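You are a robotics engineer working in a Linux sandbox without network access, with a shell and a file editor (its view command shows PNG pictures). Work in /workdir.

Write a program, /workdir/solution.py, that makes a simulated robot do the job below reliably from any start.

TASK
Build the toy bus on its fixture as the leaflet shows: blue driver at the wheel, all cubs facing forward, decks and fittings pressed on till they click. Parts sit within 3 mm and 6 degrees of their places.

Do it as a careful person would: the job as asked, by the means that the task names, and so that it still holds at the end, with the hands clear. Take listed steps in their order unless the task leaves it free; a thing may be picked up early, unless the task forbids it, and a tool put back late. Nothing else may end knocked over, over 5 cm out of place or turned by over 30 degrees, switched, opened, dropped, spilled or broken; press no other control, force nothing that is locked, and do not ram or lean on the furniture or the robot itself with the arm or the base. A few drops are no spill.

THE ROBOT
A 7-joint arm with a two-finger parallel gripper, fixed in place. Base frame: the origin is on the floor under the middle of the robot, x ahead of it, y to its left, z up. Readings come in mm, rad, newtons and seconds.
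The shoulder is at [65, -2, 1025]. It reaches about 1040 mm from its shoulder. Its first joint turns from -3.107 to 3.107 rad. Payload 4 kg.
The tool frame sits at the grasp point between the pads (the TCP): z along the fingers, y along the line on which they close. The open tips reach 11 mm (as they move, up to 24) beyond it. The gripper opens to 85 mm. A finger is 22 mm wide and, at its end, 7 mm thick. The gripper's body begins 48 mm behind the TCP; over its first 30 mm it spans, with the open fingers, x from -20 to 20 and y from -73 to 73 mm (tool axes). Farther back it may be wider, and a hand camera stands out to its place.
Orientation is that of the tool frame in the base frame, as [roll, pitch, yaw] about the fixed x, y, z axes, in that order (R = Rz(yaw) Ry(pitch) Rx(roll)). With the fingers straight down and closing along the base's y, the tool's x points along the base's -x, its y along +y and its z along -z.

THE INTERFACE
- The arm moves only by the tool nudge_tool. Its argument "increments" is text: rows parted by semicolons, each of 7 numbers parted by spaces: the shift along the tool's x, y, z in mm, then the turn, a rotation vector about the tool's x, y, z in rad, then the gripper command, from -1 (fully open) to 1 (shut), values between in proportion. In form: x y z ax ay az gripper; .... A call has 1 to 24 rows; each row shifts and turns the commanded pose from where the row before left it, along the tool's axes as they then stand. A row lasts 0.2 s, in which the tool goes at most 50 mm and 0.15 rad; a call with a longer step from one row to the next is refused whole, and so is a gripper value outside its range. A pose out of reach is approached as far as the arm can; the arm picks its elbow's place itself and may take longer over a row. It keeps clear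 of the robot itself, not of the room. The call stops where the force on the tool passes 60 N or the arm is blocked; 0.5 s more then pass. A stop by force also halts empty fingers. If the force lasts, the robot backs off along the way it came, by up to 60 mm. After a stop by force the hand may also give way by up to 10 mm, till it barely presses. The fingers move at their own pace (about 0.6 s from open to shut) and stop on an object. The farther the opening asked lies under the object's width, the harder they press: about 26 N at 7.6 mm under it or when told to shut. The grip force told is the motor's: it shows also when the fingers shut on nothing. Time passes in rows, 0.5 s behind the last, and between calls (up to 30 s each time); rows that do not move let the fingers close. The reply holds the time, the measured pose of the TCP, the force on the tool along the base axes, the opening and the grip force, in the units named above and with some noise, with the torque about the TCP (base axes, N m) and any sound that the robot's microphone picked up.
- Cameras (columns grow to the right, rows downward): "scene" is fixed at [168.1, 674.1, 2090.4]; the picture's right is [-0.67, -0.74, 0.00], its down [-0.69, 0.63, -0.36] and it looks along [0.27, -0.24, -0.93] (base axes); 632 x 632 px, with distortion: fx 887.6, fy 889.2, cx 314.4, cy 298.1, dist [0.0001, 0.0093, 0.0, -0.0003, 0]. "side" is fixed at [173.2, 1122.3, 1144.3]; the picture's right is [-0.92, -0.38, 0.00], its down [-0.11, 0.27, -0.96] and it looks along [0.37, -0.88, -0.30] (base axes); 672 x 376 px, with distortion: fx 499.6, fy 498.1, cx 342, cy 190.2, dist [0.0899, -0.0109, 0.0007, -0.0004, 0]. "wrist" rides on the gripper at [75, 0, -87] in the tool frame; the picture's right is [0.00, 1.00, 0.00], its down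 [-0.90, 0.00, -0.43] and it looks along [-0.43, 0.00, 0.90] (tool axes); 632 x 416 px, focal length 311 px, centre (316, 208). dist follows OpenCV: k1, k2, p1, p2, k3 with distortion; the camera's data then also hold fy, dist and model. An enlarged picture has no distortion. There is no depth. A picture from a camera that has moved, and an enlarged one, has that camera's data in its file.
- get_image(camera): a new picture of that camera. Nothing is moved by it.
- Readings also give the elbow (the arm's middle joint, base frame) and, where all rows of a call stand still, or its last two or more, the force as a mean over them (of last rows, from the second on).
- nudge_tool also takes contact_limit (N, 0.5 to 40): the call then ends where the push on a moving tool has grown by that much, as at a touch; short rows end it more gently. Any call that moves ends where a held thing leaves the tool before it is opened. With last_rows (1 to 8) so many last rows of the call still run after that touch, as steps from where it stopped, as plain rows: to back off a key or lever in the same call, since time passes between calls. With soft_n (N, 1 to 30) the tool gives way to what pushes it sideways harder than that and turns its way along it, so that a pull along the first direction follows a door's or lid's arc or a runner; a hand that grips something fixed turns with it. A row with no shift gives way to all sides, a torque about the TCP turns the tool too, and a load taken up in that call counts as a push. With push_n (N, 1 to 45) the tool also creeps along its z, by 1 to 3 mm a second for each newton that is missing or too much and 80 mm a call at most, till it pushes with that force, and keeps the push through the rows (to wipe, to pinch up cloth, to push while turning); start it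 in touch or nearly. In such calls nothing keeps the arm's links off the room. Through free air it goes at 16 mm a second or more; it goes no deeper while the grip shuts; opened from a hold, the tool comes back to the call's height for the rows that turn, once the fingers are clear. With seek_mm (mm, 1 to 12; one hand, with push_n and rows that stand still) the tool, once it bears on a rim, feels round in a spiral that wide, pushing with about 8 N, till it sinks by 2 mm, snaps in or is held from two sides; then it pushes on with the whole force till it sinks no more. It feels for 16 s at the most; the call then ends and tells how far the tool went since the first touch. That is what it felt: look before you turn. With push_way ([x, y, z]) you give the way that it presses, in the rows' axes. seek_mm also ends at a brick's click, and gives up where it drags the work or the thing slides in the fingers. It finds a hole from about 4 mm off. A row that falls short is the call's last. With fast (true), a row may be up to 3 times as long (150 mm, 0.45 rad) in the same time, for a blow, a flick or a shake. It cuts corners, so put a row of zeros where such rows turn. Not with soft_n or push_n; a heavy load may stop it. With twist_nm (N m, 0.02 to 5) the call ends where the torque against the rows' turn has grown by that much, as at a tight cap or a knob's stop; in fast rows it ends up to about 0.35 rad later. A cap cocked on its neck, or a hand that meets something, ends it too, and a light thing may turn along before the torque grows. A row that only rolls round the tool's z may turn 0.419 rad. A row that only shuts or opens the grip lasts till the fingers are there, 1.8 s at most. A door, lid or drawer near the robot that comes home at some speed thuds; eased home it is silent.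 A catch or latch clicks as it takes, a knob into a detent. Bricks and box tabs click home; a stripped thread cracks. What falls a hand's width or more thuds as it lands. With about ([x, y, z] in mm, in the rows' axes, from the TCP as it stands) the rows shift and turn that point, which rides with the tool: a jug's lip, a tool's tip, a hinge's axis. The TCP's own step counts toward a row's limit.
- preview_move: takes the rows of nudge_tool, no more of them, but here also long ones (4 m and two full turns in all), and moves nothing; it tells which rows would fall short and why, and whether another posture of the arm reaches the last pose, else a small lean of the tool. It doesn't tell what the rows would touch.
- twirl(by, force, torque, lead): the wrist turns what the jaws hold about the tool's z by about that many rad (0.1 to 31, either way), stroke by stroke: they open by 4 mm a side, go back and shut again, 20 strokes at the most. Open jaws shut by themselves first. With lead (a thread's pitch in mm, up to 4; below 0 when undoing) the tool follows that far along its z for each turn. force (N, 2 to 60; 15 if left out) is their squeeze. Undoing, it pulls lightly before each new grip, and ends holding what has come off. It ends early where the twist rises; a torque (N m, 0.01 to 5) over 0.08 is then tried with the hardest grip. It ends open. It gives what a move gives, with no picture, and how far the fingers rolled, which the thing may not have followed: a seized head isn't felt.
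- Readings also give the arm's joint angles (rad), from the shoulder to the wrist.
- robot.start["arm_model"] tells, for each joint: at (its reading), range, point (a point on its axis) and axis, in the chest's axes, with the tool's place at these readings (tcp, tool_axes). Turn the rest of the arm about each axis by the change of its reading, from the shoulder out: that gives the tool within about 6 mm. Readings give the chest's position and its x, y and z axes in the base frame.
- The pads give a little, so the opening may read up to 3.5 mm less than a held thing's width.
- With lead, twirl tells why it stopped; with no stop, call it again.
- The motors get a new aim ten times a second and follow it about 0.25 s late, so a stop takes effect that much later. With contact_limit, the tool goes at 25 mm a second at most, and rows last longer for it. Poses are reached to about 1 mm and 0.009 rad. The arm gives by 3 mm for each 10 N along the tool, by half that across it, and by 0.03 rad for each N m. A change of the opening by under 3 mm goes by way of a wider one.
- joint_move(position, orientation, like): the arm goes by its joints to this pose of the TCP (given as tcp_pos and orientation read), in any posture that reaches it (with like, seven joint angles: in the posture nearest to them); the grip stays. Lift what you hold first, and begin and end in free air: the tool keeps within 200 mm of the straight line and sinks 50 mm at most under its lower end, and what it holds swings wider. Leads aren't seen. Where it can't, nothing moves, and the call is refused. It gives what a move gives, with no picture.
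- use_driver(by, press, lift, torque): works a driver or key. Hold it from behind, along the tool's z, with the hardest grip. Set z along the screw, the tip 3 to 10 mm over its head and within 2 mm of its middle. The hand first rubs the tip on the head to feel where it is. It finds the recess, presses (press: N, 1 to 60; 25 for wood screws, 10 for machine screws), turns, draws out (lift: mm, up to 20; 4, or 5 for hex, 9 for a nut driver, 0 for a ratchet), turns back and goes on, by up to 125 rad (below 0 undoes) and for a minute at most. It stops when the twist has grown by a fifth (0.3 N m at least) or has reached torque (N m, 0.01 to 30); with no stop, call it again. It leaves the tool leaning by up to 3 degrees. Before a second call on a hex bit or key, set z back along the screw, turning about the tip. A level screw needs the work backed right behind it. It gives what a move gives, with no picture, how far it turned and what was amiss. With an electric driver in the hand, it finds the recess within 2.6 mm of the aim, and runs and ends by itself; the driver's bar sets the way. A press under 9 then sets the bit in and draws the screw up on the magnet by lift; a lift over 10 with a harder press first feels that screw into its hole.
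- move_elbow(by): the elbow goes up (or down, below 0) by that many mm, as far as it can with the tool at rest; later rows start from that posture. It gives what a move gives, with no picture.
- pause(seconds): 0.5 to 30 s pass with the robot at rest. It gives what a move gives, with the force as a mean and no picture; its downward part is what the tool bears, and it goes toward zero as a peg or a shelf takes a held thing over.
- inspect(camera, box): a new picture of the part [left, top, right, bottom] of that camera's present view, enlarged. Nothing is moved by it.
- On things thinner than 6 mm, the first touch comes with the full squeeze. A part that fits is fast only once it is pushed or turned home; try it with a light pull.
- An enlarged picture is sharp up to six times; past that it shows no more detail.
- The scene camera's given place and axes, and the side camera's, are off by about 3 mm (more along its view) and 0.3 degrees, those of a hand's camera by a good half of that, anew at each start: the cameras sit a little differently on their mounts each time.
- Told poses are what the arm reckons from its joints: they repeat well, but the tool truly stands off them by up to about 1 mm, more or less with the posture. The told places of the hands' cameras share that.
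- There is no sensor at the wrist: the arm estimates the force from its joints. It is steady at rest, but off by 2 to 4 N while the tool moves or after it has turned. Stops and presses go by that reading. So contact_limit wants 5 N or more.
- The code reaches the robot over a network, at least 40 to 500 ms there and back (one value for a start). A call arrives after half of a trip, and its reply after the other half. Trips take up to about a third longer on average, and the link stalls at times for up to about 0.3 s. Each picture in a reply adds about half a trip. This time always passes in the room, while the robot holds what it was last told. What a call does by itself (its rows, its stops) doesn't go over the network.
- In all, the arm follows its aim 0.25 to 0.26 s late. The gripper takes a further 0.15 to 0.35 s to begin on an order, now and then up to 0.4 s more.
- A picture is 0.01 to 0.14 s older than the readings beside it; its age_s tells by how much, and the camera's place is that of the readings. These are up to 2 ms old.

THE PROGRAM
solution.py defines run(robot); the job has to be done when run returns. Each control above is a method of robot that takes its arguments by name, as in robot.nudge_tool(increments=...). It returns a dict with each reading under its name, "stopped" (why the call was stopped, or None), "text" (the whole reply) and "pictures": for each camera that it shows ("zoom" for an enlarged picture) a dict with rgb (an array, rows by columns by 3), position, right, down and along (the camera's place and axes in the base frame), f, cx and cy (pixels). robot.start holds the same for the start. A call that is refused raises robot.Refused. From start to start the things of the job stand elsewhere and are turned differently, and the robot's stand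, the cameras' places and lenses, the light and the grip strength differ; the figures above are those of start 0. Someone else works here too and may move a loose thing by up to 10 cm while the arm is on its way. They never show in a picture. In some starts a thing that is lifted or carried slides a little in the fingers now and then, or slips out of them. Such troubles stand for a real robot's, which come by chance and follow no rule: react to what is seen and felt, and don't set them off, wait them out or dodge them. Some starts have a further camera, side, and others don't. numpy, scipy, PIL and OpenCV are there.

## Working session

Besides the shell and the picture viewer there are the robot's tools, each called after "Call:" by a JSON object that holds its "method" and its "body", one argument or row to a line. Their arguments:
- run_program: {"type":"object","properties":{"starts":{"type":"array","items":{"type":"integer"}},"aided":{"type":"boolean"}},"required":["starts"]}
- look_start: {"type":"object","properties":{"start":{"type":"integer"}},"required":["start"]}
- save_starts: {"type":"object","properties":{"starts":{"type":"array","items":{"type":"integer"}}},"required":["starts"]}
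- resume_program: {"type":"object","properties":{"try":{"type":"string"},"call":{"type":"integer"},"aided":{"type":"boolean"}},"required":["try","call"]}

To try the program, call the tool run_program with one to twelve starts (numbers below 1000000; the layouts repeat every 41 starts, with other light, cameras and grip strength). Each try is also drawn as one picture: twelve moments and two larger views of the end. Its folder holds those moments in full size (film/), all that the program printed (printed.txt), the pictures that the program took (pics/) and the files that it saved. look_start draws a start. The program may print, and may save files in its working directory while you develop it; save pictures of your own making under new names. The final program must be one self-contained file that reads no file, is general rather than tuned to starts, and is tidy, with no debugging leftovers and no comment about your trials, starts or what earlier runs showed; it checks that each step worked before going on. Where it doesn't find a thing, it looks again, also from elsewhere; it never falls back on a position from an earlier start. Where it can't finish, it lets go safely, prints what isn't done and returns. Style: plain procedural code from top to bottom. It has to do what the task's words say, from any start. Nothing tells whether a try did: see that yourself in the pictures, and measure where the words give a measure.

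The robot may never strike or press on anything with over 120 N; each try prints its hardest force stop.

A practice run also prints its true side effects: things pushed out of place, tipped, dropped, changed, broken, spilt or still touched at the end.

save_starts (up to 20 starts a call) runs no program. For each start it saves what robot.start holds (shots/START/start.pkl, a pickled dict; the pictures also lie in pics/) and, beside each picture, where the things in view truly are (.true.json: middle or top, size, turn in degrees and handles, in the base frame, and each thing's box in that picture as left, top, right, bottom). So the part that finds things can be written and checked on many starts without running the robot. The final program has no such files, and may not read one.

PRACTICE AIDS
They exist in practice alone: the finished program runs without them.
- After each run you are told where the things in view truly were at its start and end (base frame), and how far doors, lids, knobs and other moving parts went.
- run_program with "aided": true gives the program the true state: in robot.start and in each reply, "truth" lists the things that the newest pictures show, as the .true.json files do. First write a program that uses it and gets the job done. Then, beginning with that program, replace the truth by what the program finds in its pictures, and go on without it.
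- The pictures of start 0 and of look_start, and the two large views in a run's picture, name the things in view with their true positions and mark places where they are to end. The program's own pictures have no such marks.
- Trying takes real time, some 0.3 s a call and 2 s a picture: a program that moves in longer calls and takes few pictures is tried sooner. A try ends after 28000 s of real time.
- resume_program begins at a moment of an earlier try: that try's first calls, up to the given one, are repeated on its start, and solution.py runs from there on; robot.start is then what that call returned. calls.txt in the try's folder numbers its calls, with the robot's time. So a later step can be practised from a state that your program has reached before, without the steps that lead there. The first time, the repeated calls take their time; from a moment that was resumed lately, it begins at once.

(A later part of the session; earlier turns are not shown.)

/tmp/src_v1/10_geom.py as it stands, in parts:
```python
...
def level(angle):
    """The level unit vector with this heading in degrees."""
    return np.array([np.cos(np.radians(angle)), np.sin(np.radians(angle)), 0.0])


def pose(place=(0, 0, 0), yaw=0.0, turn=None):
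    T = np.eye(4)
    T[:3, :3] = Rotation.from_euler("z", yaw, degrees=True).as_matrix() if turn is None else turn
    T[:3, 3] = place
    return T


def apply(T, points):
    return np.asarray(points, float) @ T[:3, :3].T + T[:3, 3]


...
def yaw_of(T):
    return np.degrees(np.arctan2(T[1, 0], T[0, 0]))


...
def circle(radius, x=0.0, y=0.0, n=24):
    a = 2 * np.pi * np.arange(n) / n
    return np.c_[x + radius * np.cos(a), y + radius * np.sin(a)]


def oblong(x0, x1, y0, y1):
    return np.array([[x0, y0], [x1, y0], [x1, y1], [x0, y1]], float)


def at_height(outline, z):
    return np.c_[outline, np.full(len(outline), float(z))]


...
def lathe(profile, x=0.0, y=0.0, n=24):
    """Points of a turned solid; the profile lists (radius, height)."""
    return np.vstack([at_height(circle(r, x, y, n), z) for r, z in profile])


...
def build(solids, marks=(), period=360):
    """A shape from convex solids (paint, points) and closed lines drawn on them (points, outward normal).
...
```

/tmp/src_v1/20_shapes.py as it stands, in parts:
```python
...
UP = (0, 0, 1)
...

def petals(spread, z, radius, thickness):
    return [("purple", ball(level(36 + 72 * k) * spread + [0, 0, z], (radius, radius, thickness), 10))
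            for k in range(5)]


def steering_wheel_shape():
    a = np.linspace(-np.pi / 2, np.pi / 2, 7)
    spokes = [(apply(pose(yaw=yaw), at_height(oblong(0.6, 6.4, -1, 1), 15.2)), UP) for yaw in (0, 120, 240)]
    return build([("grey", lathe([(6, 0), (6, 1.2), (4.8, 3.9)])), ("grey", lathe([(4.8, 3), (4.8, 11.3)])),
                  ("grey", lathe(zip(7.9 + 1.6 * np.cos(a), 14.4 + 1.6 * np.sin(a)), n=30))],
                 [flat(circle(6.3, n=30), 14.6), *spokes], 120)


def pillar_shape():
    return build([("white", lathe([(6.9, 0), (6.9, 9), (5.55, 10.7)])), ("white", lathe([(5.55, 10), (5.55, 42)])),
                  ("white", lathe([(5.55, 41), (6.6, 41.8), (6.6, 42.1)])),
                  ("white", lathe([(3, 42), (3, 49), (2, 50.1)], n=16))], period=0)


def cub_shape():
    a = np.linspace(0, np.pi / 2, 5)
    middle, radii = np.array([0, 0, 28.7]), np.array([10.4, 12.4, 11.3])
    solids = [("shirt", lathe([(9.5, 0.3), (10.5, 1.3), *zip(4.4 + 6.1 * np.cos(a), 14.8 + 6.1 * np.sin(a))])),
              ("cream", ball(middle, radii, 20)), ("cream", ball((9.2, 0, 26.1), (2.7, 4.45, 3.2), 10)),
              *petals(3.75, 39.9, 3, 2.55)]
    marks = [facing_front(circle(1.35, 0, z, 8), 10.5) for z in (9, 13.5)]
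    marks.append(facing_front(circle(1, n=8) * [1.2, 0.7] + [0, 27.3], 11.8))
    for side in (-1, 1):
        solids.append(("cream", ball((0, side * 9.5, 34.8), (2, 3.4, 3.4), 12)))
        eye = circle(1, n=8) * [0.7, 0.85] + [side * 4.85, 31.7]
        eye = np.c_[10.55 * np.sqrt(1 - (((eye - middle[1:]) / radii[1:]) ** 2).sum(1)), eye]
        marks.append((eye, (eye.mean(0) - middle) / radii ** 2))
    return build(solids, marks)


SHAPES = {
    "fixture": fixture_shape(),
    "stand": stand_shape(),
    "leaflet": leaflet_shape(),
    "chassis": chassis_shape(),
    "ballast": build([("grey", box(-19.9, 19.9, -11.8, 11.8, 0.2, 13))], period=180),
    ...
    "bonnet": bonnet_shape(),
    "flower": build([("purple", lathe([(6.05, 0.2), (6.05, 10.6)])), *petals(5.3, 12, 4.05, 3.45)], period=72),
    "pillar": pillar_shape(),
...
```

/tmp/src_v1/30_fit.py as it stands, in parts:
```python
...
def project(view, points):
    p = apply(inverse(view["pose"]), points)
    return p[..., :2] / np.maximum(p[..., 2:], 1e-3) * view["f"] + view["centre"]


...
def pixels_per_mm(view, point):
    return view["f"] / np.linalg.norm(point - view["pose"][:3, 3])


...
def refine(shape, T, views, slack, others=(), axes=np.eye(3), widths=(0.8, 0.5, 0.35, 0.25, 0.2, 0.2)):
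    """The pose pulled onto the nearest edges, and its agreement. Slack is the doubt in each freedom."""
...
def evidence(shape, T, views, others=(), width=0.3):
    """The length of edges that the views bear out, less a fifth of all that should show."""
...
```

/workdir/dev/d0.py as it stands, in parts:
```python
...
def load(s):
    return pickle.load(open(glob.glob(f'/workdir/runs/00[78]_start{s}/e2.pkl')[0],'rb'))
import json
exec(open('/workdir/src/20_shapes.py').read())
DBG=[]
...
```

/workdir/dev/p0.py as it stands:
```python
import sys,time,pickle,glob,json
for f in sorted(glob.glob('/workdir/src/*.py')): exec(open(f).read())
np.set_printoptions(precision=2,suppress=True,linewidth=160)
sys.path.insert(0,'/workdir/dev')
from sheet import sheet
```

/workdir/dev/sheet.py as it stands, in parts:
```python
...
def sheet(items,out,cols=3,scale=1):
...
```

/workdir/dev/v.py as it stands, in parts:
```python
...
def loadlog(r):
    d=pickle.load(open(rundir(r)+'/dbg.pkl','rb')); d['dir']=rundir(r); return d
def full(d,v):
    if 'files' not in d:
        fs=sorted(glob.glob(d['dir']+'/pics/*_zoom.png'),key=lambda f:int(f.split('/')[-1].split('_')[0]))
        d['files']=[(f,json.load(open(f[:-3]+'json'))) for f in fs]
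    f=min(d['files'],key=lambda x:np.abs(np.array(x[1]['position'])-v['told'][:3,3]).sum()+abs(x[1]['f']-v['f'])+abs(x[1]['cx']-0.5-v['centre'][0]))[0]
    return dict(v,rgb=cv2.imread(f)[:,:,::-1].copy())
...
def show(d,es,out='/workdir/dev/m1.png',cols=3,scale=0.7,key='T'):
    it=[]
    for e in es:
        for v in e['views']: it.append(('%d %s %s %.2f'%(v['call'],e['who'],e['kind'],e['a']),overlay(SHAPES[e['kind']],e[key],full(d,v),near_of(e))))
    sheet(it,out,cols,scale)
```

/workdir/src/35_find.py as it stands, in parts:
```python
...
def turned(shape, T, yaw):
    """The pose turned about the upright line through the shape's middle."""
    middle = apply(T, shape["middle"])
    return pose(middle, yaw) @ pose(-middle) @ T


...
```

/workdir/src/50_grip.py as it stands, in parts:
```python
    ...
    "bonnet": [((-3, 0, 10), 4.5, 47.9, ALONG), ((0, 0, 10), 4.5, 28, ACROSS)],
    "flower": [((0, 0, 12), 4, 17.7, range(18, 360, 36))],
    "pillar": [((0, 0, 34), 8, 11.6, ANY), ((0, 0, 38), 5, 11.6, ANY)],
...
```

```bash
cd /workdir; ls -la --time-style=full-iso runs/012_start0 runs/012_start4 | grep -E "film.png|solution|printed"; head -60 runs/012_start0/printed.txt | cut -c1-60,170-260 | head -0; grep -n -A8 "TEST PRESS" runs/012_start4/printed.txt | cut -c1-260; cat > /tmp/s.py <<'E'
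exec(open('/workdir/dev/v.py').read())
d=loadlog('012_start0')
show(d,[e for e in d['log'] if e['views'][0]['call'] in range(112,132)],scale=0.8)
E
python3 /tmp/s.py
```

```text
-rw-r--r--  1 agent agent  1300224 1970-01-01 00:00:00.000000000 +0000 film.png
-rw-r--r--  1 agent agent     6109 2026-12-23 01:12:17.341541249 +0000 printed.txt
-rw-r--r--  1 agent agent    81522 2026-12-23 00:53:25.191755732 +0000 solution.py
-rw-r--r--  1 agent agent  1178266 1970-01-01 00:00:00.000000000 +0000 film.png
-rw-r--r--  1 agent agent    20857 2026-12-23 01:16:55.718791928 +0000 printed.txt
-rw-r--r--  1 agent agent    81522 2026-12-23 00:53:24.336325278 +0000 solution.py
47:  TEST PRESS
48-  pressed 25: off [ 1.65  0.97 -1.67] F [-2.1 -1.2 18.5]
49-  fit[134] check_fit wheel set a=0.69 d= [ 1.24  1.2   0.84  0.35  0.37 -0.2 ]
50-  fit[139] check_fit chassis a=0.53 d= [-0.23  0.51  0.72  0.38 -2.33  0.25]
51-  fit[144] check_bus wheel set a=0.67 d= [ 0.07 -0.25  0.55  1.33  0.54  0.07]
52-  fit[144] check_bus wheel set a=0.65 d= [-0.17  0.38  0.63 -1.24 -0.54  0.12]
53-  fit[144] check_bus ballast a=0.70 d= [-0.24  0.61  0.48 -0.12  2.17  0.53]
54-STEP 4 ('lower deck', None, 'chassis', (0, 0, 8)) call 144 t=269 cpu 17
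55-  fit[149] look_over lower deck a=0.61 d= [-0.77 -0.35  0.47  0.    0.    0.24]
--
212:  TEST PRESS
213-  pressed 25: off [ 0.73  0.21 -0.97] F [-0.9 -2.  20.5]
214-  fit[538] check_fit windscreen a=0.67 d= [-0.12  0.23 -0.06 -0.1   0.02  0.36]
215-STEP 17 ('cub', 'orange', 'upper deck', (-39, 0, 4)) call 538 t=1064 cpu 100
216-  fit[543] look_over cub a=0.63 d= [ 0.65  0.16  0.21 -0.   -0.    1.19]
217-  pick cub [463.58 246.48 740.65] yaw 121.2 lean 0 tilt 0 w 25.2 37.2 room 5.7 to [600.12 344.94 840.44] {'blue': 0.0, 'green': 0.0, 'orange': 1.59}
218-  fit[546] reach_for cub a=0.69 d= [-0.2   0.3   0.   -0.   -0.   -0.09]
219-  fit[550] seeming_hold cub a=0.70 d= [-0.   -0.1   1.1   0.    0.67 -0.  ]
220-  held w=25.2 f=30.8
```

View /workdir/dev/m1.png

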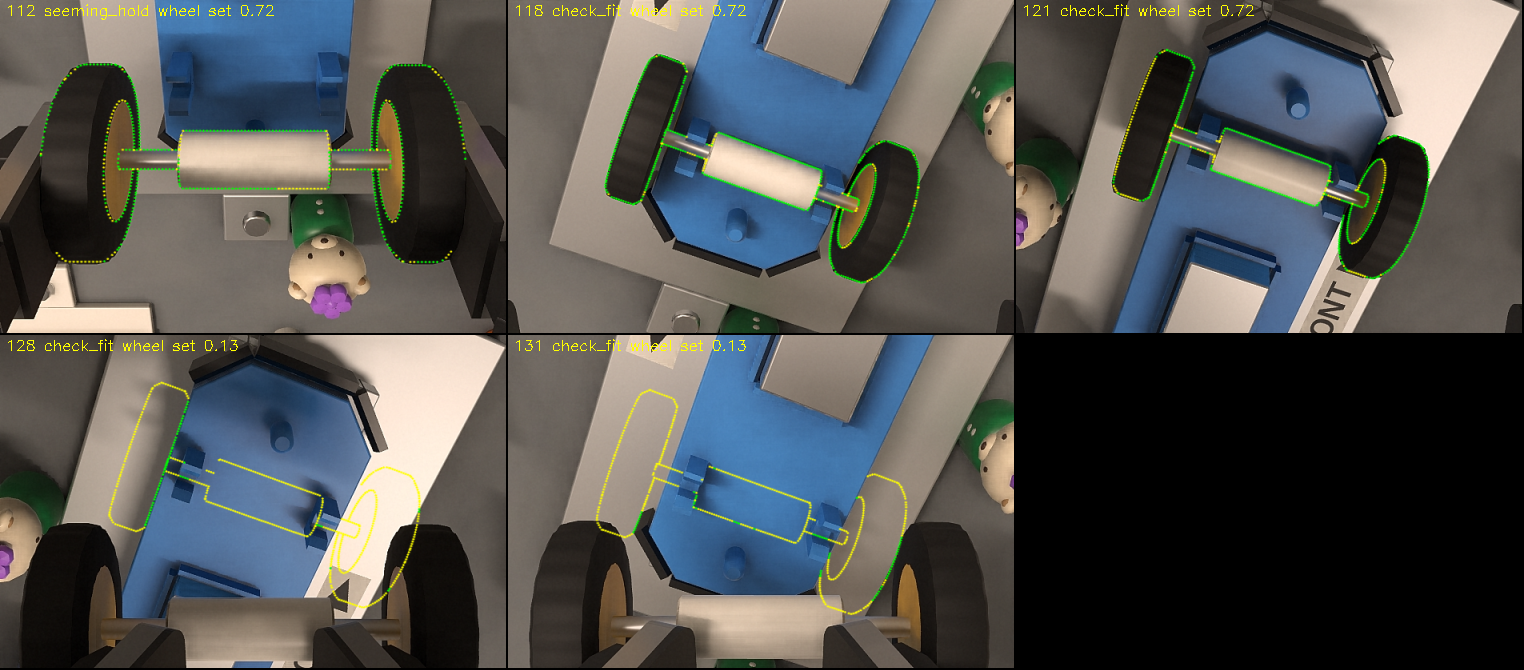

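View /workdir/runs/012_start0/film.png

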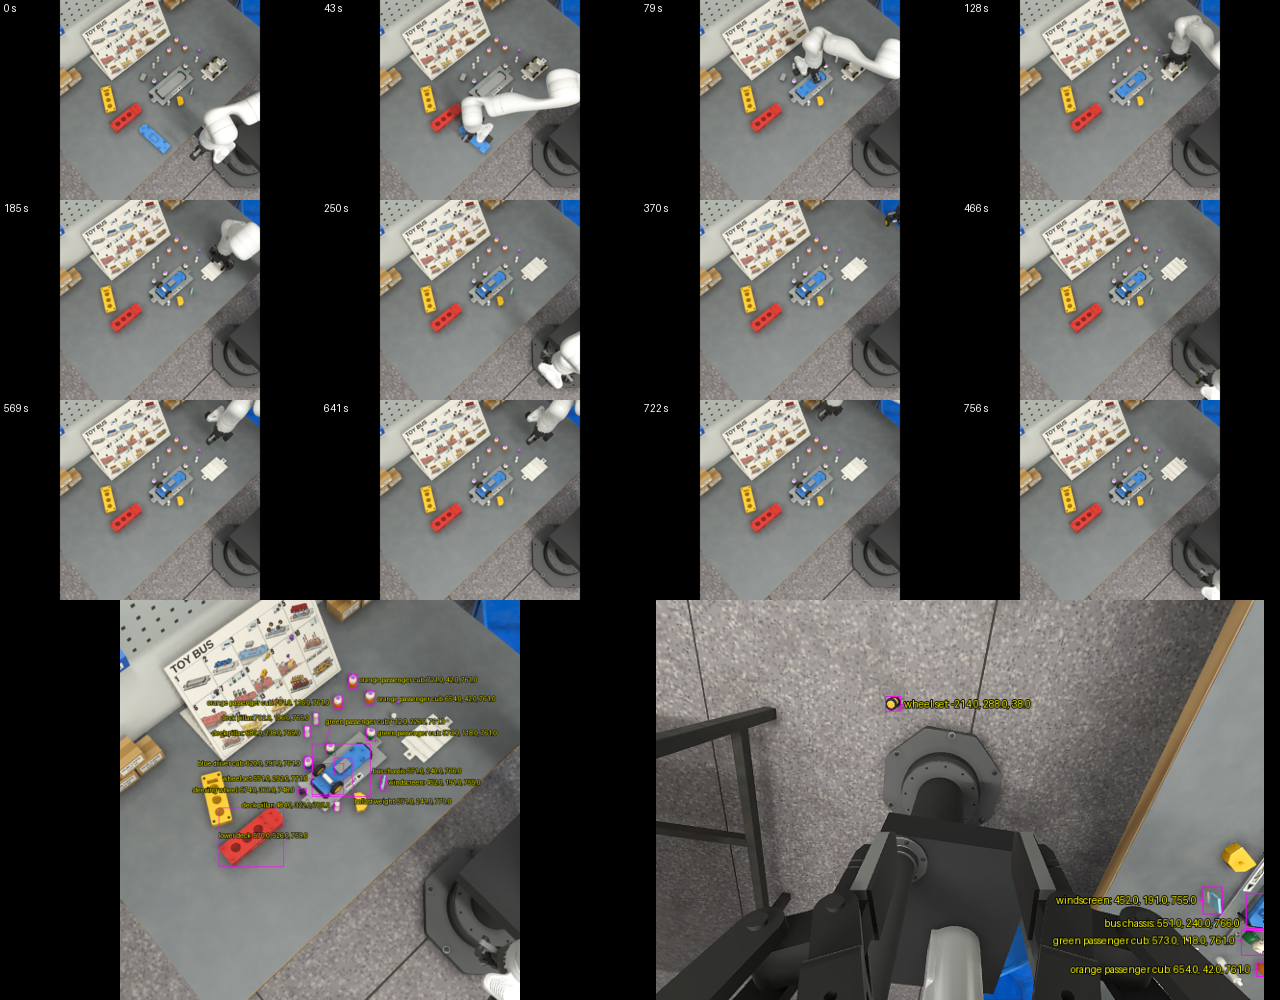

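```bash
cd /workdir; cat > dev/lg.sh <<'E'
#!/bin/bash
sed -e 's/the force on the tool changed by as much as was asked.*tool got/TOUCH/' /workdir/runs/$1*/printed.txt
E
chmod +x dev/lg.sh; dev/lg.sh 012_start4 | grep -v "look_over\|reach_for\|TOUCH" | cut -c1-150
```

```text
STOCK call 11 lacking {} gone [] new []
STEP 0 ('chassis', None, 'fixture', (0, 0, 16)) call 11 t=4 cpu 10
mount [ 1.38  1.15  1.51 -0.03  0.04 -0.1 ] table 740.44 fixture [599.91 289.7  740.44] -89.87
  pick chassis [419.43 608.06 741.34] yaw 72.0 lean 0 tilt 0 w 52 64 room 6.0 to [599.91 289.7  756.44] 
  fit[33] seeming_hold chassis a=0.64 d= [ 0.22 -0.    0.95 -0.   -0.19 -0.  ]
  held w=52.0 f=31.2
  fit[37] seeming_hold chassis a=0.55 d= [-0.15 -0.01  0.65 -0.   -0.4   0.  ]
  pressed 9: off [0.42 0.13 0.91] F [-1.4  1.   0.9]
  fit[47] check_fit chassis a=0.61 d= [ 0.31 -0.28  0.55  0.06 -0.05 -0.1 ]
STEP 1 ('ballast', None, 'chassis', (0, 0, 8)) call 47 t=85 cpu 12
  pick ballast [512.81 466.34 740.41] yaw 122.6 lean 0 tilt 0 w 39.8 51.8 room 6.0 to [600.23 289.43 764.44] 
  fit[59] seeming_hold ballast a=0.94 d= [ 0.07 -0.03  0.89 -0.    1.92  0.  ]
  held w=40.0 f=30.6
  fit[62] seeming_hold ballast a=0.94 d= [-0.39 -0.12  0.46 -0.   -0.46  0.  ]
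  pressed 9: off [-0.23  0.07  0.07] F [-0.4 -0.4  1.7]
  fit[71] check_fit ballast a=0.79 d= [ 0.24 -0.1   0.64  0.04  2.    0.18]
STEP 2 ('wheel set', None, 'chassis', (-52, 0, -5)) call 71 t=129 cpu 13
  pick wheel set [514.74  85.68 744.01] yaw 90.1 lean 0 tilt 0 w 75.8 85.0 room 4.6 to [600.2  341.43 751.44] 
  fit[83] seeming_hold wheel set a=0.73 d= [-0.35 -0.08  1.35  0.   -4.43  0.  ]
  held w=76.0 f=30.9
  fit[86] seeming_hold wheel set a=0.66 d= [-0.   -0.01 -0.07  0.   -2.59 -0.  ]
  SLID [ 0.27 -0.01 -0.01  0.   -2.59 -0.  ]
  pressed 9: off [0.29 0.17 0.61] F [0.1 0.3 2.2]
  fit[96] check_fit wheel set a=0.68 d= [ 0.13 -0.05  0.71  0.17 -0.11 -0.39]
STEP 3 ('wheel set', None, 'chassis', (52, 0, -5)) call 96 t=175 cpu 14
  pick wheel set [514.59  23.55 744.11] yaw 90.1 lean 0 tilt 0 w 75.8 85.0 room 4.6 to [600.25 237.43 751.44] 
  fit[108] seeming_hold wheel set a=0.72 d= [-0.43 -0.05  1.31 -0.   -4.51  0.  ]
  held w=76.0 f=30.6
  fit[111] seeming_hold wheel set a=0.72 d= [ 0.07 -0.01 -0.02  0.   -2.55  0.  ]
  SLID [ 0.32 -0.01 -0.    0.   -2.55  0.  ]
  pressed 9: off [0.24 0.27 0.8 ] F [-0.1 -0.4  1.4]
  fit[122] check_fit wheel set a=0.71 d= [-0.12 -0.27  0.39 -0.1  -0.05  0.38]
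  TEST PRESS
  pressed 25: off [ 1.65  0.97 -1.67] F [-2.1 -1.2 18.5]
  fit[134] check_fit wheel set a=0.69 d= [ 1.24  1.2   0.84  0.35  0.37 -0.2 ]
  fit[139] check_fit chassis a=0.53 d= [-0.23  0.51  0.72  0.38 -2.33  0.25]
  fit[144] check_bus wheel set a=0.67 d= [ 0.07 -0.25  0.55  1.33  0.54  0.07]
  fit[144] check_bus wheel set a=0.65 d= [-0.17  0.38  0.63 -1.24 -0.54  0.12]
  fit[144] check_bus ballast a=0.70 d= [-0.24  0.61  0.48 -0.12  2.17  0.53]
STEP 4 ('lower deck', None, 'chassis', (0, 0, 8)) call 144 t=269 cpu 17
  pick lower deck [618.43 531.28 740.61] yaw -73.3 lean 0 tilt 36 w 52 64 room 6.0 to [600.43 290.01 764.44] 
  fit[156] seeming_hold lower deck a=0.70 d= [-0.68  0.07  1.27 -0.    0.79  0.  ]
  held w=52.0 f=31.0
  fit[159] seeming_hold lower deck a=0.75 d= [-0.15 -0.09  0.19 -0.   -0.47  0.  ]
  pressed 9: off [ 0.04 -0.21 -0.13] F [-0.3 -0.6  1.1]
  fit[168] check_fit lower deck a=0.51 d= [-0.51  0.01 -0.36 -0.18  0.2  -0.22]
STEP 5 ('steering wheel', None, 'lower deck', (41, 0, 30)) call 168 t=316 cpu 18
  pick steering wheel [458.03 351.25 741.1 ] yaw 131.1 lean 0 tilt 0 w 19 31 room 6.0 to [599.9  248.96 794.44] 
  fit[180] seeming_hold steering wheel a=0.77 d= [-0.21 -0.04  1.51  0.    0.55  0.  ]
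  held w=18.4 f=30.3
  fit[183] seeming_hold steering wheel a=0.82 d= [ 0.23  0.02 -0.42 -0.   -1.56 -0.  ]
  pressed 9: off [0.07 0.04 0.76] F [0.6 0.2 3. ]
  fit[194] check_fit steering wheel a=0.89 d= [ 0.06 -0.67  1.12 -0.01 -0.14 74.96]
STEP 6 ('cub', 'green', 'lower deck', (-52, 0, 18)) call 194 t=363 cpu 21
  pick cub [690.27 343.63 741.15] yaw -73.5 lean 0 tilt 24 w 25.2 37.2 room 5.7 to [599.8  341.96 782.44] {'blue': 0.0, 'green': 1.34, 'orange': 0.0}
  fit[206] seeming_hold cub a=0.70 d= [-0.79  0.01  1.64 -0.   -0.17 -0.  ]
  held w=25.2 f=30.9
  fit[209] seeming_hold cub a=0.72 d= [ 0.05  0.    0.04 -0.    0.32 -0.  ]
  pressed 9: off [0.99 0.22 0.81] F [-1.2 -0.4  2.1]
  fit[219] check_fit cub a=0.61 d= [ 0.74 -0.13  0.6   0.07 -0.15 -0.03]
STEP 7 ('cub', 'green', 'lower deck', (-17, 0, 18)) call 219 t=416 cpu 29
  pick cub [746.89 348.66 741.18] yaw 158.1 lean 0 tilt 24 w 25.2 37.2 room 5.7 to [599.84 306.96 782.44] {'blue': 0.0, 'green': 1.56, 'orange': 0.0}
  fit[231] seeming_hold cub a=0.69 d= [-0.55 -0.12  1.5   0.    0.1   0.  ]
  held w=25.2 f=30.9
  fit[234] seeming_hold cub a=0.66 d= [-0.04 -0.02  0.08  0.    0.03  0.  ]
  pressed 9: off [ 0.56 -0.25  0.85] F [-0.4  0.   0.5]
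  fit[243] check_fit cub a=0.61 d= [ 0.14  0.2   0.66  0.36 -0.37 -0.93]
STEP 8 ('cub', 'blue', 'lower deck', (18, 0, 18)) call 243 t=469 cpu 37
  pick cub [744.5  296.95 741.12] yaw 68.4 lean 0 tilt 12 w 25.2 37.2 room 5.7 to [599.88 271.96 782.44] {'blue': 1.64, 'green': 0.0, 'orange': 0.0}
  fit[255] seeming_hold cub a=0.58 d= [-0.5   0.17  1.4  -0.    0.27 -0.  ]
  held w=25.2 f=30.9
  fit[259] seeming_hold cub a=0.57 d= [-0.01  0.03 -0.06 -0.   -0.27 -0.  ]
  pressed 9: off [0.62 0.03 0.98] F [0.6 0.  1. ]
  fit[268] check_fit cub a=0.61 d= [-0.21 -0.17  1.01  0.54 -0.07 -0.24]
STEP 9 ('bonnet', None, 'lower deck', (68.5, 0, 30)) call 268 t=523 cpu 45
  pick bonnet [414.96  73.32 740.55] yaw -43.3 lean 0 tilt 0 w 47.9 59.9 room 6.0 to [599.93 221.46 794.44] 
  fit[280] seeming_hold bonnet a=0.72 d= [ 0.18 -0.06  0.3  -0.   -0.45  0.  ]
  held w=48.0 f=30.8
  fit[283] seeming_hold bonnet a=0.68 d= [ 0.05 -0.02  0.03  0.   -0.89  0.  ]
  pressed 9: off [0.47 0.02 0.21] F [-0.2  0.8  1.7]
  fit[294] check_fit bonnet a=0.67 d= [-0.32 -0.4   0.87  1.18 -0.11  0.11]
STEP 10 ('flower', None, 'bonnet', (1.4, 0, 15.2)) call 294 t=573 cpu 47
  pick flower [508.49 172.98 741.36] yaw 94.7 lean 0 tilt 0 w 17.7 29.7 room 5.3 to [599.64 219.89 809.64] 
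  fit[306] seeming_hold flower a=0.65 d= [ 0.29  0.01  0.96 -0.    0.65 -0.  ]
  held w=17.2 f=30.5
  fit[309] seeming_hold flower a=0.65 d= [-0.54 -0.    0.83  0.    0.02 -0.  ]
  pressed 9: off [ 0.12 -0.17  0.92] F [1.2 1.  3.5]
  fit[318] check_fit flower a=0.58 d= [-0.03 -0.34  1.08 -0.24 -0.24  0.92]
STEP 11 ('pillar', None, 'lower deck', (-76, -19, 30)) call 318 t=617 cpu 49
  pick cub [671.35 239.33 741.08] yaw 171.5 lean 0 tilt 0 w 25.2 37.2 room 5.7 to [462.92 246.31 740.44] {'blue': 0.0, 'green': 0.0, 'orange': 1.57}
  fit[330] seeming_hold cub a=0.63 d= [-0.24 -0.21  1.03  0.    0.34 -0.  ]
  held w=25.2 f=30.8
  fit[333] seeming_hold cub a=0.60 d= [-0.1  -0.09  0.15  0.   -0.41 -0.  ]
  pressed 6: off [0.37 0.25 0.44] F [ 0.3 -0.5  1. ]
  pick pillar [515.1  301.57 740.92] yaw -5.3 lean 0 tilt 0 w 11.6 23.6 room 5.3 to [580.77 365.94 794.44] 
  fit[351] seeming_hold pillar a=0.55 d= [-0.8  -0.08  2.38  0.    0.64  0.  ]
  held w=11.6 f=30.9
  fit[354] seeming_hold pillar a=0.60 d= [-0.29 -0.13  0.59  0.    0.41  0.  ]
  pressed 9: off [ 0.27 -0.47  0.69] F [ 1.3 -0.6  1.7]
  fit[363] check_fit pillar a=0.57 d= [-0.1  -0.3   1.38  0.39  0.03 -4.53]
STEP 12 ('pillar', None, 'lower deck', (-76, 19, 30)) call 363 t=724 cpu 78
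  pick pillar [528.48 213.01 741.17] yaw -3.0 lean 0 tilt 0 w 11.6 23.6 room 5.3 to [618.77 365.98 794.44] 
  fit[375] seeming_hold pillar a=0.62 d= [-0.6  -0.06  2.54  0.    0.64  0.  ]
  held w=11.6 f=31.2
  fit[378] seeming_hold pillar a=0.65 d= [-0.29 -0.02  0.49  0.    0.28  0.  ]
  pressed 9: off [ 0.59 -0.07  0.93] F [-0.4 -0.8  1.1]
  fit[389] check_fit pillar a=0.64 d= [ 0.43 -0.03  1.33  0.19 -0.11  3.84]
STEP 13 ('pillar', None, 'lower deck', (44, -19, 30)) call 389 t=776 cpu 85
  pick pillar [648.28 -37.75 741.5 ] yaw 2.3 lean 0 tilt 0 w 11.6 23.6 room 5.8 to [580.91 245.94 794.44] 
  fit[401] seeming_hold pillar a=0.51 d= [-0.6  -0.07  2.34  0.    0.49  0.  ]
  held w=11.2 f=31.1
  fit[404] seeming_hold pillar a=0.59 d= [ 0.3  -0.02 -0.48  0.    0.    0.  ]
  pressed 9: off [0.01 0.06 0.86] F [-0.2  0.1  1. ]
  fit[415] check_fit pillar a=0.62 d= [-0.27  0.12  1.15 -0.07  0.18  3.9 ]
STEP 14 ('pillar', None, 'lower deck', (44, 19, 30)) call 415 t=825 cpu 87
  pick pillar [459.11 -83.75 741.23] yaw 0.4 lean 0 tilt 0 w 11.6 23.6 room 5.8 to [618.91 245.98 794.44] 
  fit[427] seeming_hold pillar a=0.63 d= [-0.8   0.01  2.22 -0.    0.56  0.  ]
  held w=11.6 f=30.3
  fit[430] seeming_hold pillar a=0.65 d= [-0.21 -0.03  0.51 -0.    0.43  0.  ]
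  pressed 9: off [0.12 0.04 0.89] F [-0.5 -1.4  2.1]
  fit[441] check_fit pillar a=0.57 d= [-0.01 -0.01  0.74  0.14 -0.25 -1.38]
  fit[446] check_fit lower deck a=0.52 d= [ 0.34 -0.23  1.9   0.35  0.82  0.06]
  fit[451] check_bus cub a=0.68 d= [-1.06  0.6   4.82 -0.54 -0.39 -0.19]
  fit[456] check_fit cub a=0.65 d= [-0.08  0.6   1.09  0.1  -0.03  0.06]
  fit[456] check_bus cub a=0.57 d= [-0.32  0.05  1.76  0.5   0.28  0.97]
  fit[456] check_bus cub a=0.56 d= [-0.11  0.64  0.61  3.51  0.4  -1.99]
STEP 15 ('upper deck', None, 'lower deck', (-16, 0, 72)) call 456 t=903 cpu 95
  pick upper deck [747.1  575.97 741.13] yaw -109.5 lean 0 tilt 48 w 52 64 room 5.9 to [478.31 459.07 740.44] 
  fit[468] seeming_hold upper deck a=0.76 d= [-0.81  0.06  1.11 -0.    0.36  0.  ]
  held w=52.0 f=30.8
  fit[471] seeming_hold upper deck a=0.77 d= [-0.19 -0.    0.24 -0.    0.07  0.  ]
  pressed 6: off [-0.05 -0.03  0.7 ] F [ 0.6 -0.3  1.1]
  pick upper deck [478.65 459.64 741.21] yaw -120.3 lean 0 tilt 0 w 52 64 room 5.9 to [599.89 305.85 836.44] 
  fit[487] seeming_hold upper deck a=0.66 d= [ 0.28  0.05  1.    0.   -0.02  0.  ]
  held w=52.0 f=30.8
  fit[490] seeming_hold upper deck a=0.60 d= [-0.14 -0.    0.11 -0.   -0.29 -0.  ]
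  pressed 9: off [ 0.41 -0.14  1.07] F [-1.   0.3  1.3]
  fit[501] check_fit upper deck a=0.69 d= [ 0.09  0.04  0.63  0.37  0.05 -0.34]
STEP 16 ('windscreen', None, 'upper deck', (47.3, 0, 7.8)) call 501 t=991 cpu 98
  pick windscreen [668.3  159.07 741.61] yaw -9.1 lean 0 tilt 0 w 3.7 15.7 room 5.8 to [599.8  258.64 844.24] 
  fit[513] seeming_hold windscreen a=0.60 d= [0.19 0.08 1.08 0.   1.91 0.  ]
  held w=4.0 f=26.9
  fit[516] seeming_hold windscreen a=0.56 d= [-0.7   0.03  0.85  0.   -3.6   0.  ]
  SLID [ 0.84  0.03  0.9   0.   -3.6   0.  ]
  pressed 9: off [-0.66 -0.17  0.7 ] F [-0.6  0.9  1.1]
  fit[526] check_fit windscreen a=0.65 d= [ 0.25 -0.18  0.3   0.11  0.69  0.1 ]
  TEST PRESS
  pressed 25: off [ 0.73  0.21 -0.97] F [-0.9 -2.  20.5]
  fit[538] check_fit windscreen a=0.67 d= [-0.12  0.23 -0.06 -0.1   0.02  0.36]
STEP 17 ('cub', 'orange', 'upper deck', (-39, 0, 4)) call 538 t=1064 cpu 100
  pick cub [463.58 246.48 740.65] yaw 121.2 lean 0 tilt 0 w 25.2 37.2 room 5.7 to [600.12 344.94 840.44] {'blue': 0.0, 'green': 0.0, 'orange': 1.59}
  fit[550] seeming_hold cub a=0.70 d= [-0.   -0.1   1.1   0.    0.67 -0.  ]
  held w=25.2 f=30.8
  fit[553] seeming_hold cub a=0.63 d= [ 0.    0.    0.05 -0.   -0.04  0.  ]
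  pressed 9: off [ 0.38 -0.53  0.31] F [-0.8 -0.2  2.4]
  fit[564] check_fit cub a=0.63 d= [ 0.09  0.12  0.85  0.35 -0.04 -0.72]
STEP 18 ('cub', 'orange', 'upper deck', (-6, 0, 4)) call 564 t=1113 cpu 108
  pick cub [676.18 105.18 741.02] yaw 46.3 lean 0 tilt 0 w 25.2 37.2 room 5.7 to [600.   311.94 840.44] {'blue': 0.0, 'green': 0.0, 'orange': 1.66}
  fit[576] seeming_hold cub a=0.60 d= [-0.29 -0.2   1.43  0.    0.29 -0.  ]
  held w=25.2 f=30.7
  fit[580] seeming_hold cub a=0.62 d= [ 0.01 -0.09 -0.07  0.   -0.22 -0.  ]
  pressed 9: off [-0.1   0.64  0.78] F [-0.2  0.   2.8]
  fit[591] check_fit cub a=0.61 d= [-0.03  0.1   0.93  0.18 -0.09 -0.27]
STEP 19 ('cub', 'orange', 'upper deck', (27, 0, 4)) call 591 t=1168 cpu 116
  pick cub [670.81  47.98 740.78] yaw 107.7 lean 0 tilt 0 w 25.2 37.2 room 5.7 to [599.88 278.94 840.44] {'blue': 0.0, 'green': 0.0, 'orange': 1.68}
  fit[603] seeming_hold cub a=0.72 d= [-0.15 -0.01  1.39 -0.    0.76 -0.  ]
  held w=25.2 f=30.8
  fit[607] seeming_hold cub a=0.68 d= [-0.19 -0.01  0.4  -0.    0.09  0.  ]
  pressed 9: off [ 0.12 -0.34  0.64] F [-0.3 -0.2  2.7]
  fit[618] check_fit cub a=0.63 d= [ 0.13 -0.09  0.96  0.13 -0.06 -0.22]
  fit[623] check_fit upper deck a=0.81 d= [ 0.35  0.02  0.48  0.26 -0.07  0.39]
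  fit[628] check_bus cub a=0.53 d= [ 0.15  0.23  0.82  1.51 -0.19 -0.85]
  fit[628] check_bus cub a=0.51 d= [ 0.14 -0.1   1.94 -0.05 -0.68  1.33]
  fit[628] check_bus cub a=0.51 d= [-0.92 -0.21  1.33  0.16  1.85 -0.6 ]
  fit[628] check_bus windscreen a=0.71 d= [ 0.86 -0.2  -0.04 -1.62 -1.64  0.11]
The bus is built.
END call 629 pics 183 t=1255
```

```bash
cd /workdir; cat > /tmp/s.py <<'E'
exec(open('/workdir/dev/v.py').read())
it=[]
for r in ('012_start4','011_start17'):
    d=loadlog(r)
    for e in d['log']:
        if e['kind']=='steering wheel':
            for v in e['views']:
                v=full(d,v); c=project(v,apply(e['T'],[0,0,10.])); s=pixels_per_mm(v,e['T'][:3,3])*14
                M=np.array([[150/s,0,150-150/s*c[0]],[0,150/s,150-150/s*c[1]]])
                im=cv2.warpAffine(v['rgb'],M,(300,300),flags=cv2.INTER_CUBIC)
                im=(255*(im/255.)**0.5).astype(np.uint8)
                for y in (0,120,240):
                    p=project(v,apply(e['T'],level(y)*11+[0,0,15.])); p=M@[*p,1]; cv2.circle(im,np.int32(p),3,(255,0,0),-1)
                it.append(('%s %d %s'%(r[:3],v['call'],e['who']),im))
sheet(it,'/workdir/dev/m1.png',5,1)
E
python3 /tmp/s.py
```

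```text
(no output)
```

View /workdir/dev/m1.png

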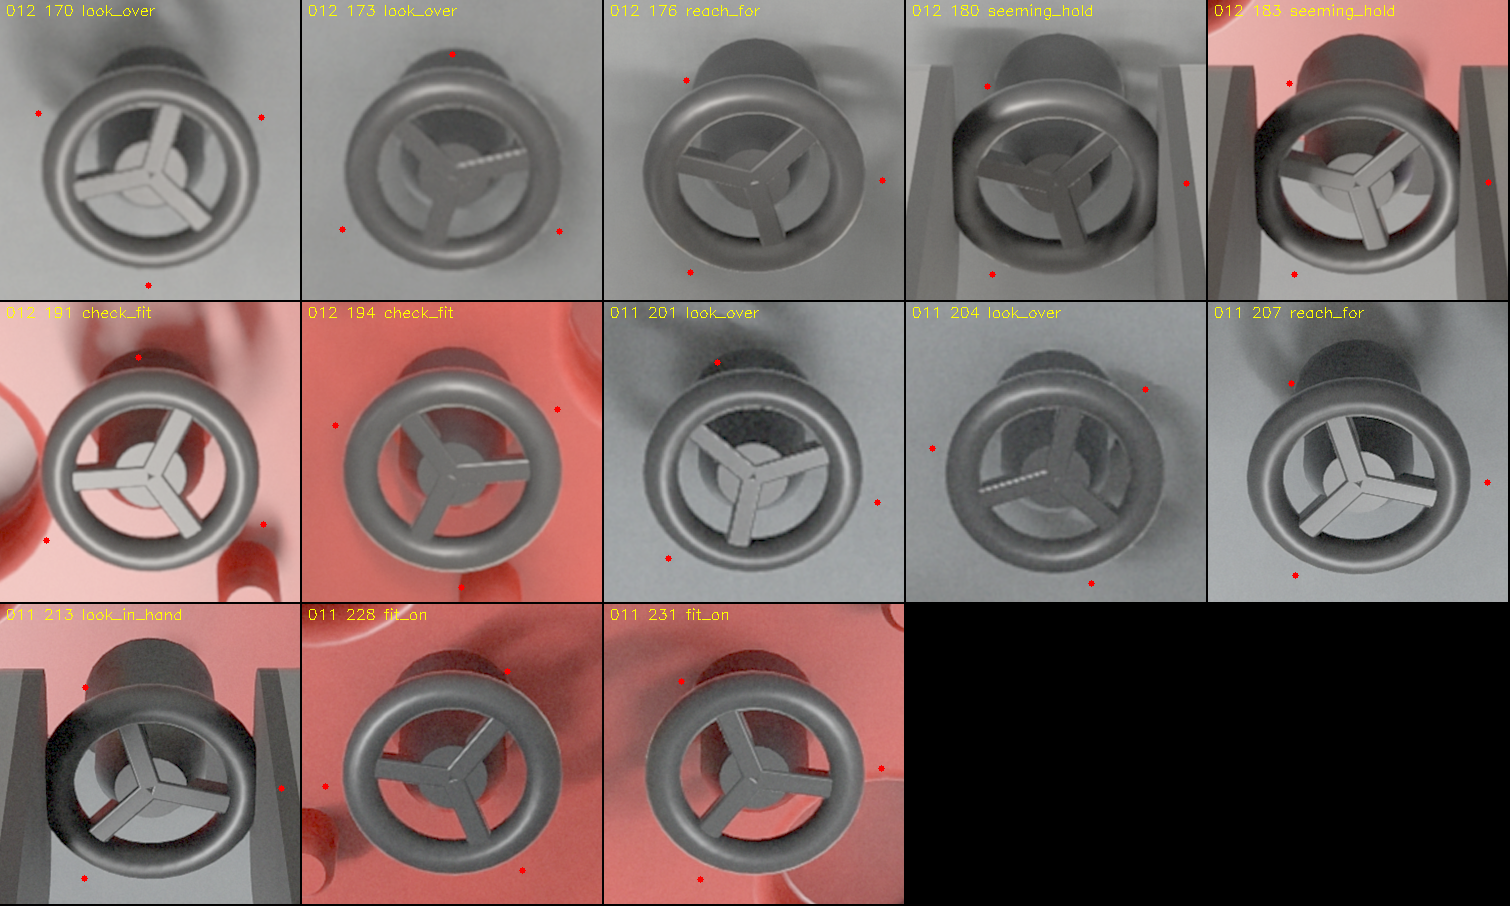

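```bash
cd /workdir; python3 - <<'E'
s=open('src/20_shapes.py').read()
a=s.index('def steering_wheel_shape'); b=s.index('def pillar_shape')
s=s[:a]+'''def steering_wheel_shape():
    ring = [(7.9, 12.8), (8.7, 13), (9.3, 13.6), (9.5, 14.4), (9.4, 14.95), (9.1, 15.2)]
    spokes = [(apply(pose(yaw=yaw), at_height(oblong(1, 5.8, y, y), 15.2)[:2]), UP) for yaw in (0, 120, 240) for y in (-1, 1)]
    return build([("grey", lathe([(6, 0), (6, 1.2), (4.8, 3.9)])), ("grey", lathe([(4.8, 3), (4.8, 11.3)])),
                  ("grey", lathe(ring, n=30))], spokes, 120)


'''+s[b:]
open('src/20_shapes.py','w').write(s)
E
cat > /tmp/s.py <<'E'
exec(open('/workdir/dev/v.py').read())
sh=SHAPES['steering wheel']
for r in ('012_start4','011_start17','010_start17'):
    d=loadlog(r)
    for e in d['log']:
        if e['kind']=='steering wheel' and len(e['views'])==2:
            vs=[full(d,v) for v in e['views']]
            res=[]
            for y in range(0,120,15):
                T,a=refine(sh,turned(sh,e['T'],y),vs,(3,3,.3,0,0,8)); res.append((round(evidence(sh,T,vs),1),round(yaw_of(T)%120,1),round(a,2)))
            print(r,e['who'],sorted(res)[::-1][:4])
for s in (4,17):
    for f in glob.glob(f'/workdir/shots/{s}/**/*scene*.true.json',recursive=True):
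        t=json.load(open(f)); t=t if isinstance(t,list) else t.get('things',t)
        print(s,[x for x in t if 'steer' in str(x)])
it=[]
im=cv2.imread('/workdir/runs/002_start0/pics/005_zoom.png')[:,:,::-1]
it+= [('a',im[230:370,30:170]),('b',im[60:200,30:170]),('c',im[90:230,300:440])]
im=cv2.imread('/workdir/runs/002_start0/pics/004_zoom.png')[:,:,::-1]
it+= [('d',im[250:390,400:540]),('e',im[240:380,150:290])]
sheet(it,'/workdir/dev/m1.png',3,3.5)
E
python3 /tmp/s.py
```

```text
012_start4 look_over [(np.float64(149.3), np.float64(55.9), np.float64(0.72)), (np.float64(135.9), np.float64(52.7), np.float64(0.62)), (np.float64(119.7), np.float64(62.1), np.float64(0.58)), (np.float64(98.4), np.float64(81.8), np.float64(0.53))]
012_start4 check_fit [(np.float64(166.3), np.float64(74.2), np.float64(0.8)), (np.float64(163.5), np.float64(73.4), np.float64(0.79)), (np.float64(156.2), np.float64(77.5), np.float64(0.72)), (np.float64(102.0), np.float64(101.8), np.float64(0.56))]
011_start17 look_over [(np.float64(142.2), np.float64(103.3), np.float64(0.66)), (np.float64(141.3), np.float64(104.2), np.float64(0.65)), (np.float64(94.2), np.float64(83.7), np.float64(0.48)), (np.float64(87.1), np.float64(76.4), np.float64(0.47))]
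011_start17 fit_on [(np.float64(163.2), np.float64(17.6), np.float64(0.8)), (np.float64(158.9), np.float64(18.5), np.float64(0.78)), (np.float64(102.3), np.float64(41.6), np.float64(0.56)), (np.float64(101.6), np.float64(119.4), np.float64(0.56))]
010_start17 look_over [(np.float64(135.4), np.float64(103.2), np.float64(0.64)), (np.float64(128.2), np.float64(105.5), np.float64(0.6)), (np.float64(93.7), np.float64(91.7), np.float64(0.48)), (np.float64(86.0), np.float64(8.1), np.float64(0.46))]
010_start17 look_over [(np.float64(36.8), np.float64(55.4), np.float64(0.35)), (np.float64(36.6), np.float64(53.6), np.float64(0.35)), (np.float64(31.9), np.float64(78.4), np.float64(0.33)), (np.float64(28.8), np.float64(88.1), np.float64(0.32))]
010_start17 look_over [(np.float64(-14.5), np.float64(10.1), np.float64(0.09)), (np.float64(-14.8), np.float64(113.1), np.float64(0.11)), (np.float64(-20.1), np.float64(100.8), np.float64(0.08)), (np.float64(-24.3), np.float64(89.0), np.float64(0.07))]
010_start17 look_over [(np.float64(-12.1), np.float64(8.3), np.float64(0.1)), (np.float64(-17.9), np.float64(112.8), np.float64(0.11)), (np.float64(-18.2), np.float64(100.5), np.float64(0.08)), (np.float64(-27.6), np.float64(78.6), np.float64(0.06))]
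4 [{'name': 'steering wheel', 'centre': [458.0, 351.0, 748.0], 'size': [19.0, 19.0, 16.0], 'yaw': 176.0, 'tilt': 0, 'foot_top_z': [740.0, 756.0], 'box': [287, 310, 297, 320]}]
17 [{'name': 'steering wheel', 'centre': [470.0, 182.0, 748.0], 'size': [19.0, 19.0, 16.0], 'yaw': -17.0, 'tilt': 0, 'foot_top_z': [740.0, 756.0], 'box': [305, 310, 316, 322]}]
```

View /workdir/dev/m1.png

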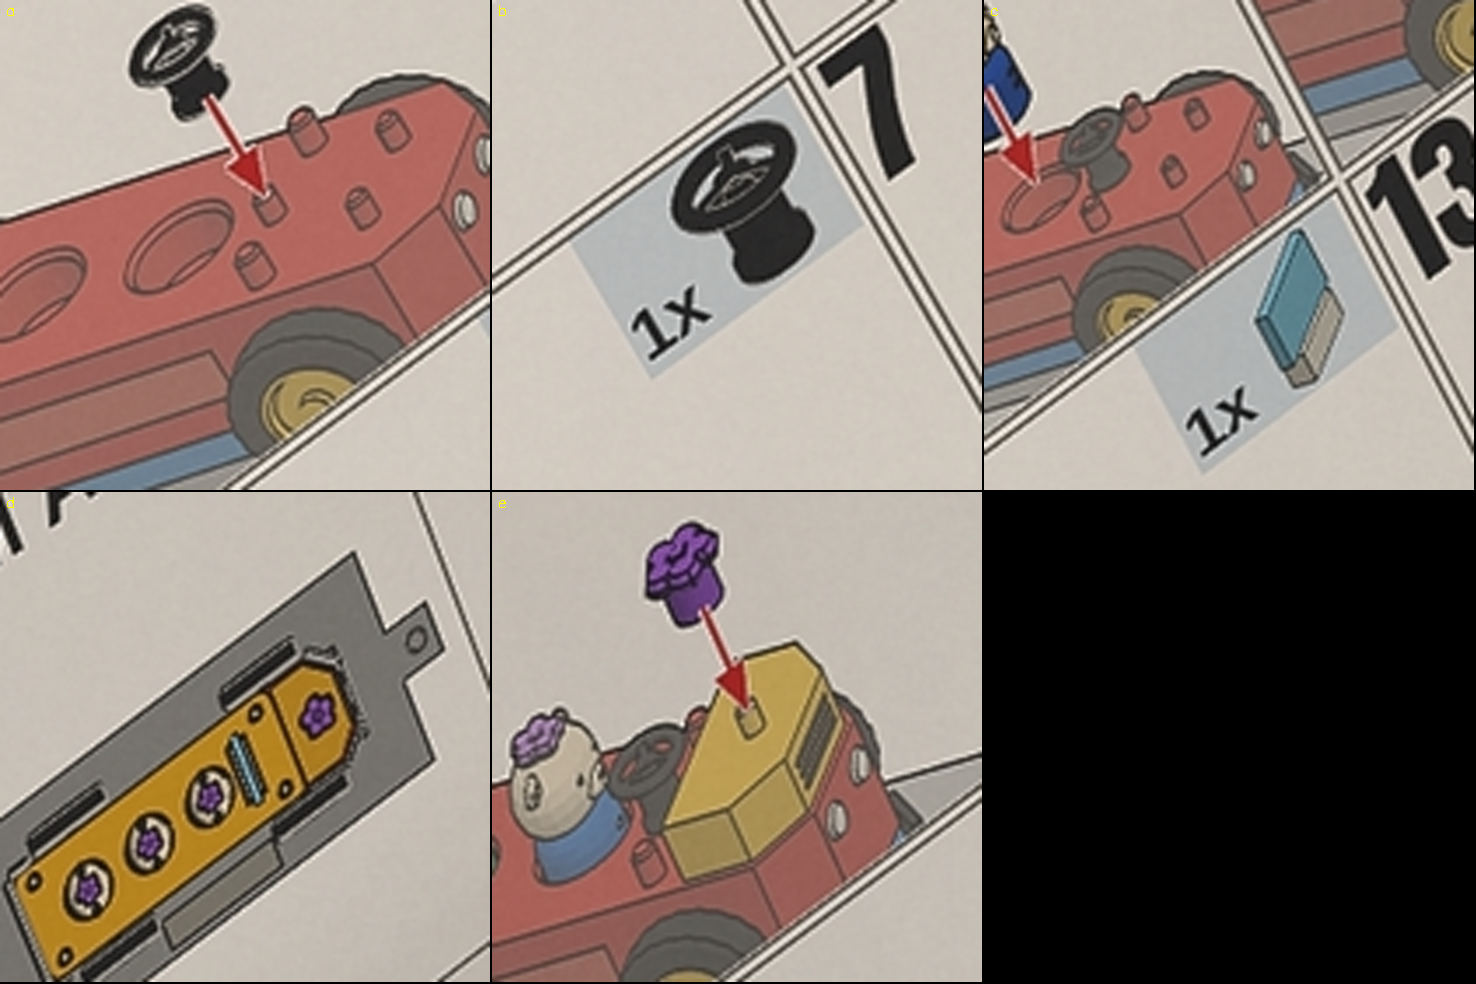

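```bash
cd /workdir; cat > /tmp/s.py <<'E'
import cv2,numpy as np
im=cv2.imread('/workdir/runs/002_start0/pics/004_zoom.png')
# pillar holes of the upper deck in the drawing
src=np.float32([[33,882-492],[65,957-492],[255,712-492],[286,789-492]])/3.5+[400,250]
dst=np.float32([[-76,19],[-76,-19],[44,19],[44,-19]])*[8,-8]+[800,300]
A,_=cv2.estimateAffine2D(src.astype(np.float32),dst.astype(np.float32))
cv2.imwrite('/workdir/dev/m1.png',cv2.warpAffine(im,A,(1600,600),flags=cv2.INTER_LANCZOS4))
E
python3 /tmp/s.py
```

```text
(no output)
```

View /workdir/dev/m1.png

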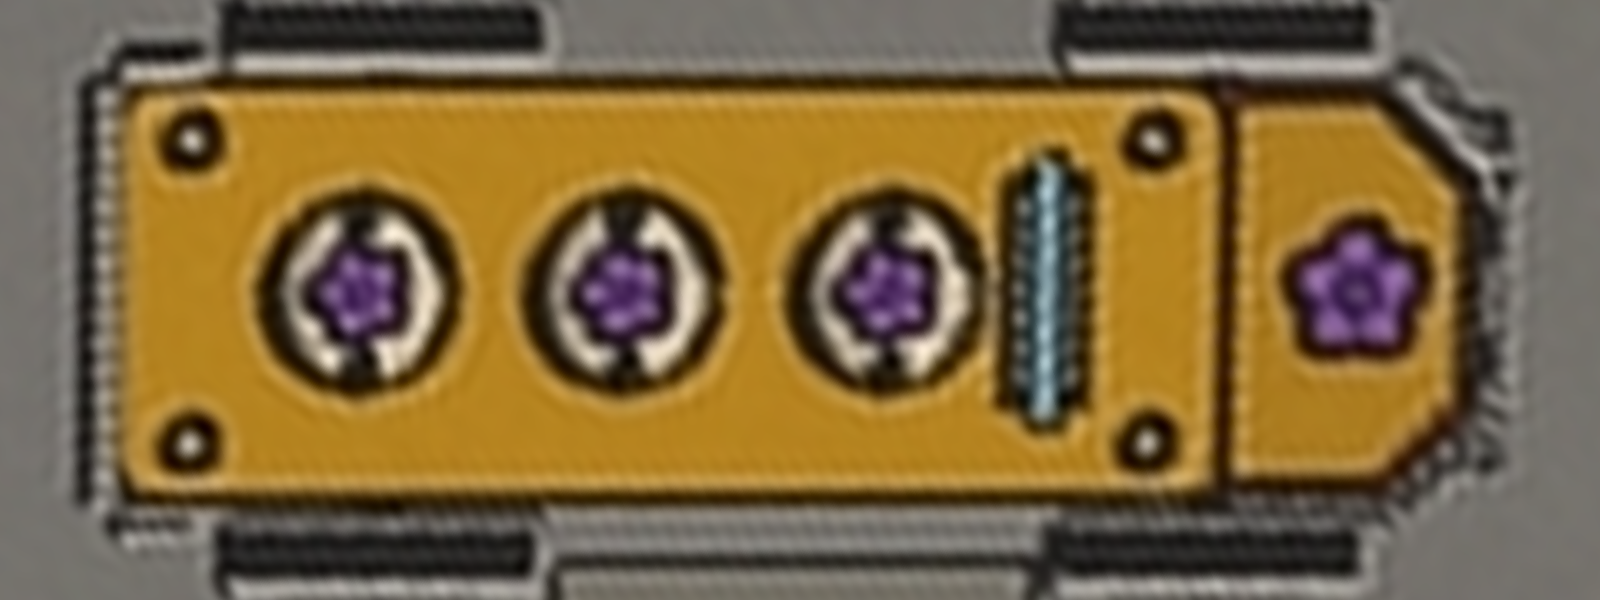

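```bash
cd /workdir; cat > /tmp/s.py <<'E'
exec(open('/workdir/dev/v.py').read())
d=loadlog('012_start4')
show(d,[e for e in d['log'] if e['kind'] in('flower','windscreen') and e['views'][0]['call'] in list(range(294,319))+list(range(501,527))],cols=4,scale=0.62)
E
python3 /tmp/s.py
cat > dev/sub.py <<'E'
def sub(f,a,b):
    f='/workdir/src/'+f; s=open(f).read(); assert s.count(a)==1,(f,a,s.count(a)); open(f,'w').write(s.replace(a,b))
E
python3 - <<'E'
exec(open('/workdir/dev/sub.py').read())
sub('20_shapes.py','def petals(spread, z, radius, thickness):','def petals(heading, spread, z, radius, thickness):')
sub('20_shapes.py','level(36 + 72 * k)','level(heading + 72 * k)')
sub('20_shapes.py','*petals(3.75,','*petals(180, 3.75,')
sub('20_shapes.py','*petals(5.3,','*petals(90, 5.3,')
sub('50_grip.py','range(18, 360, 36)','range(0, 360, 36)')
E
```

```text
(no output)
```

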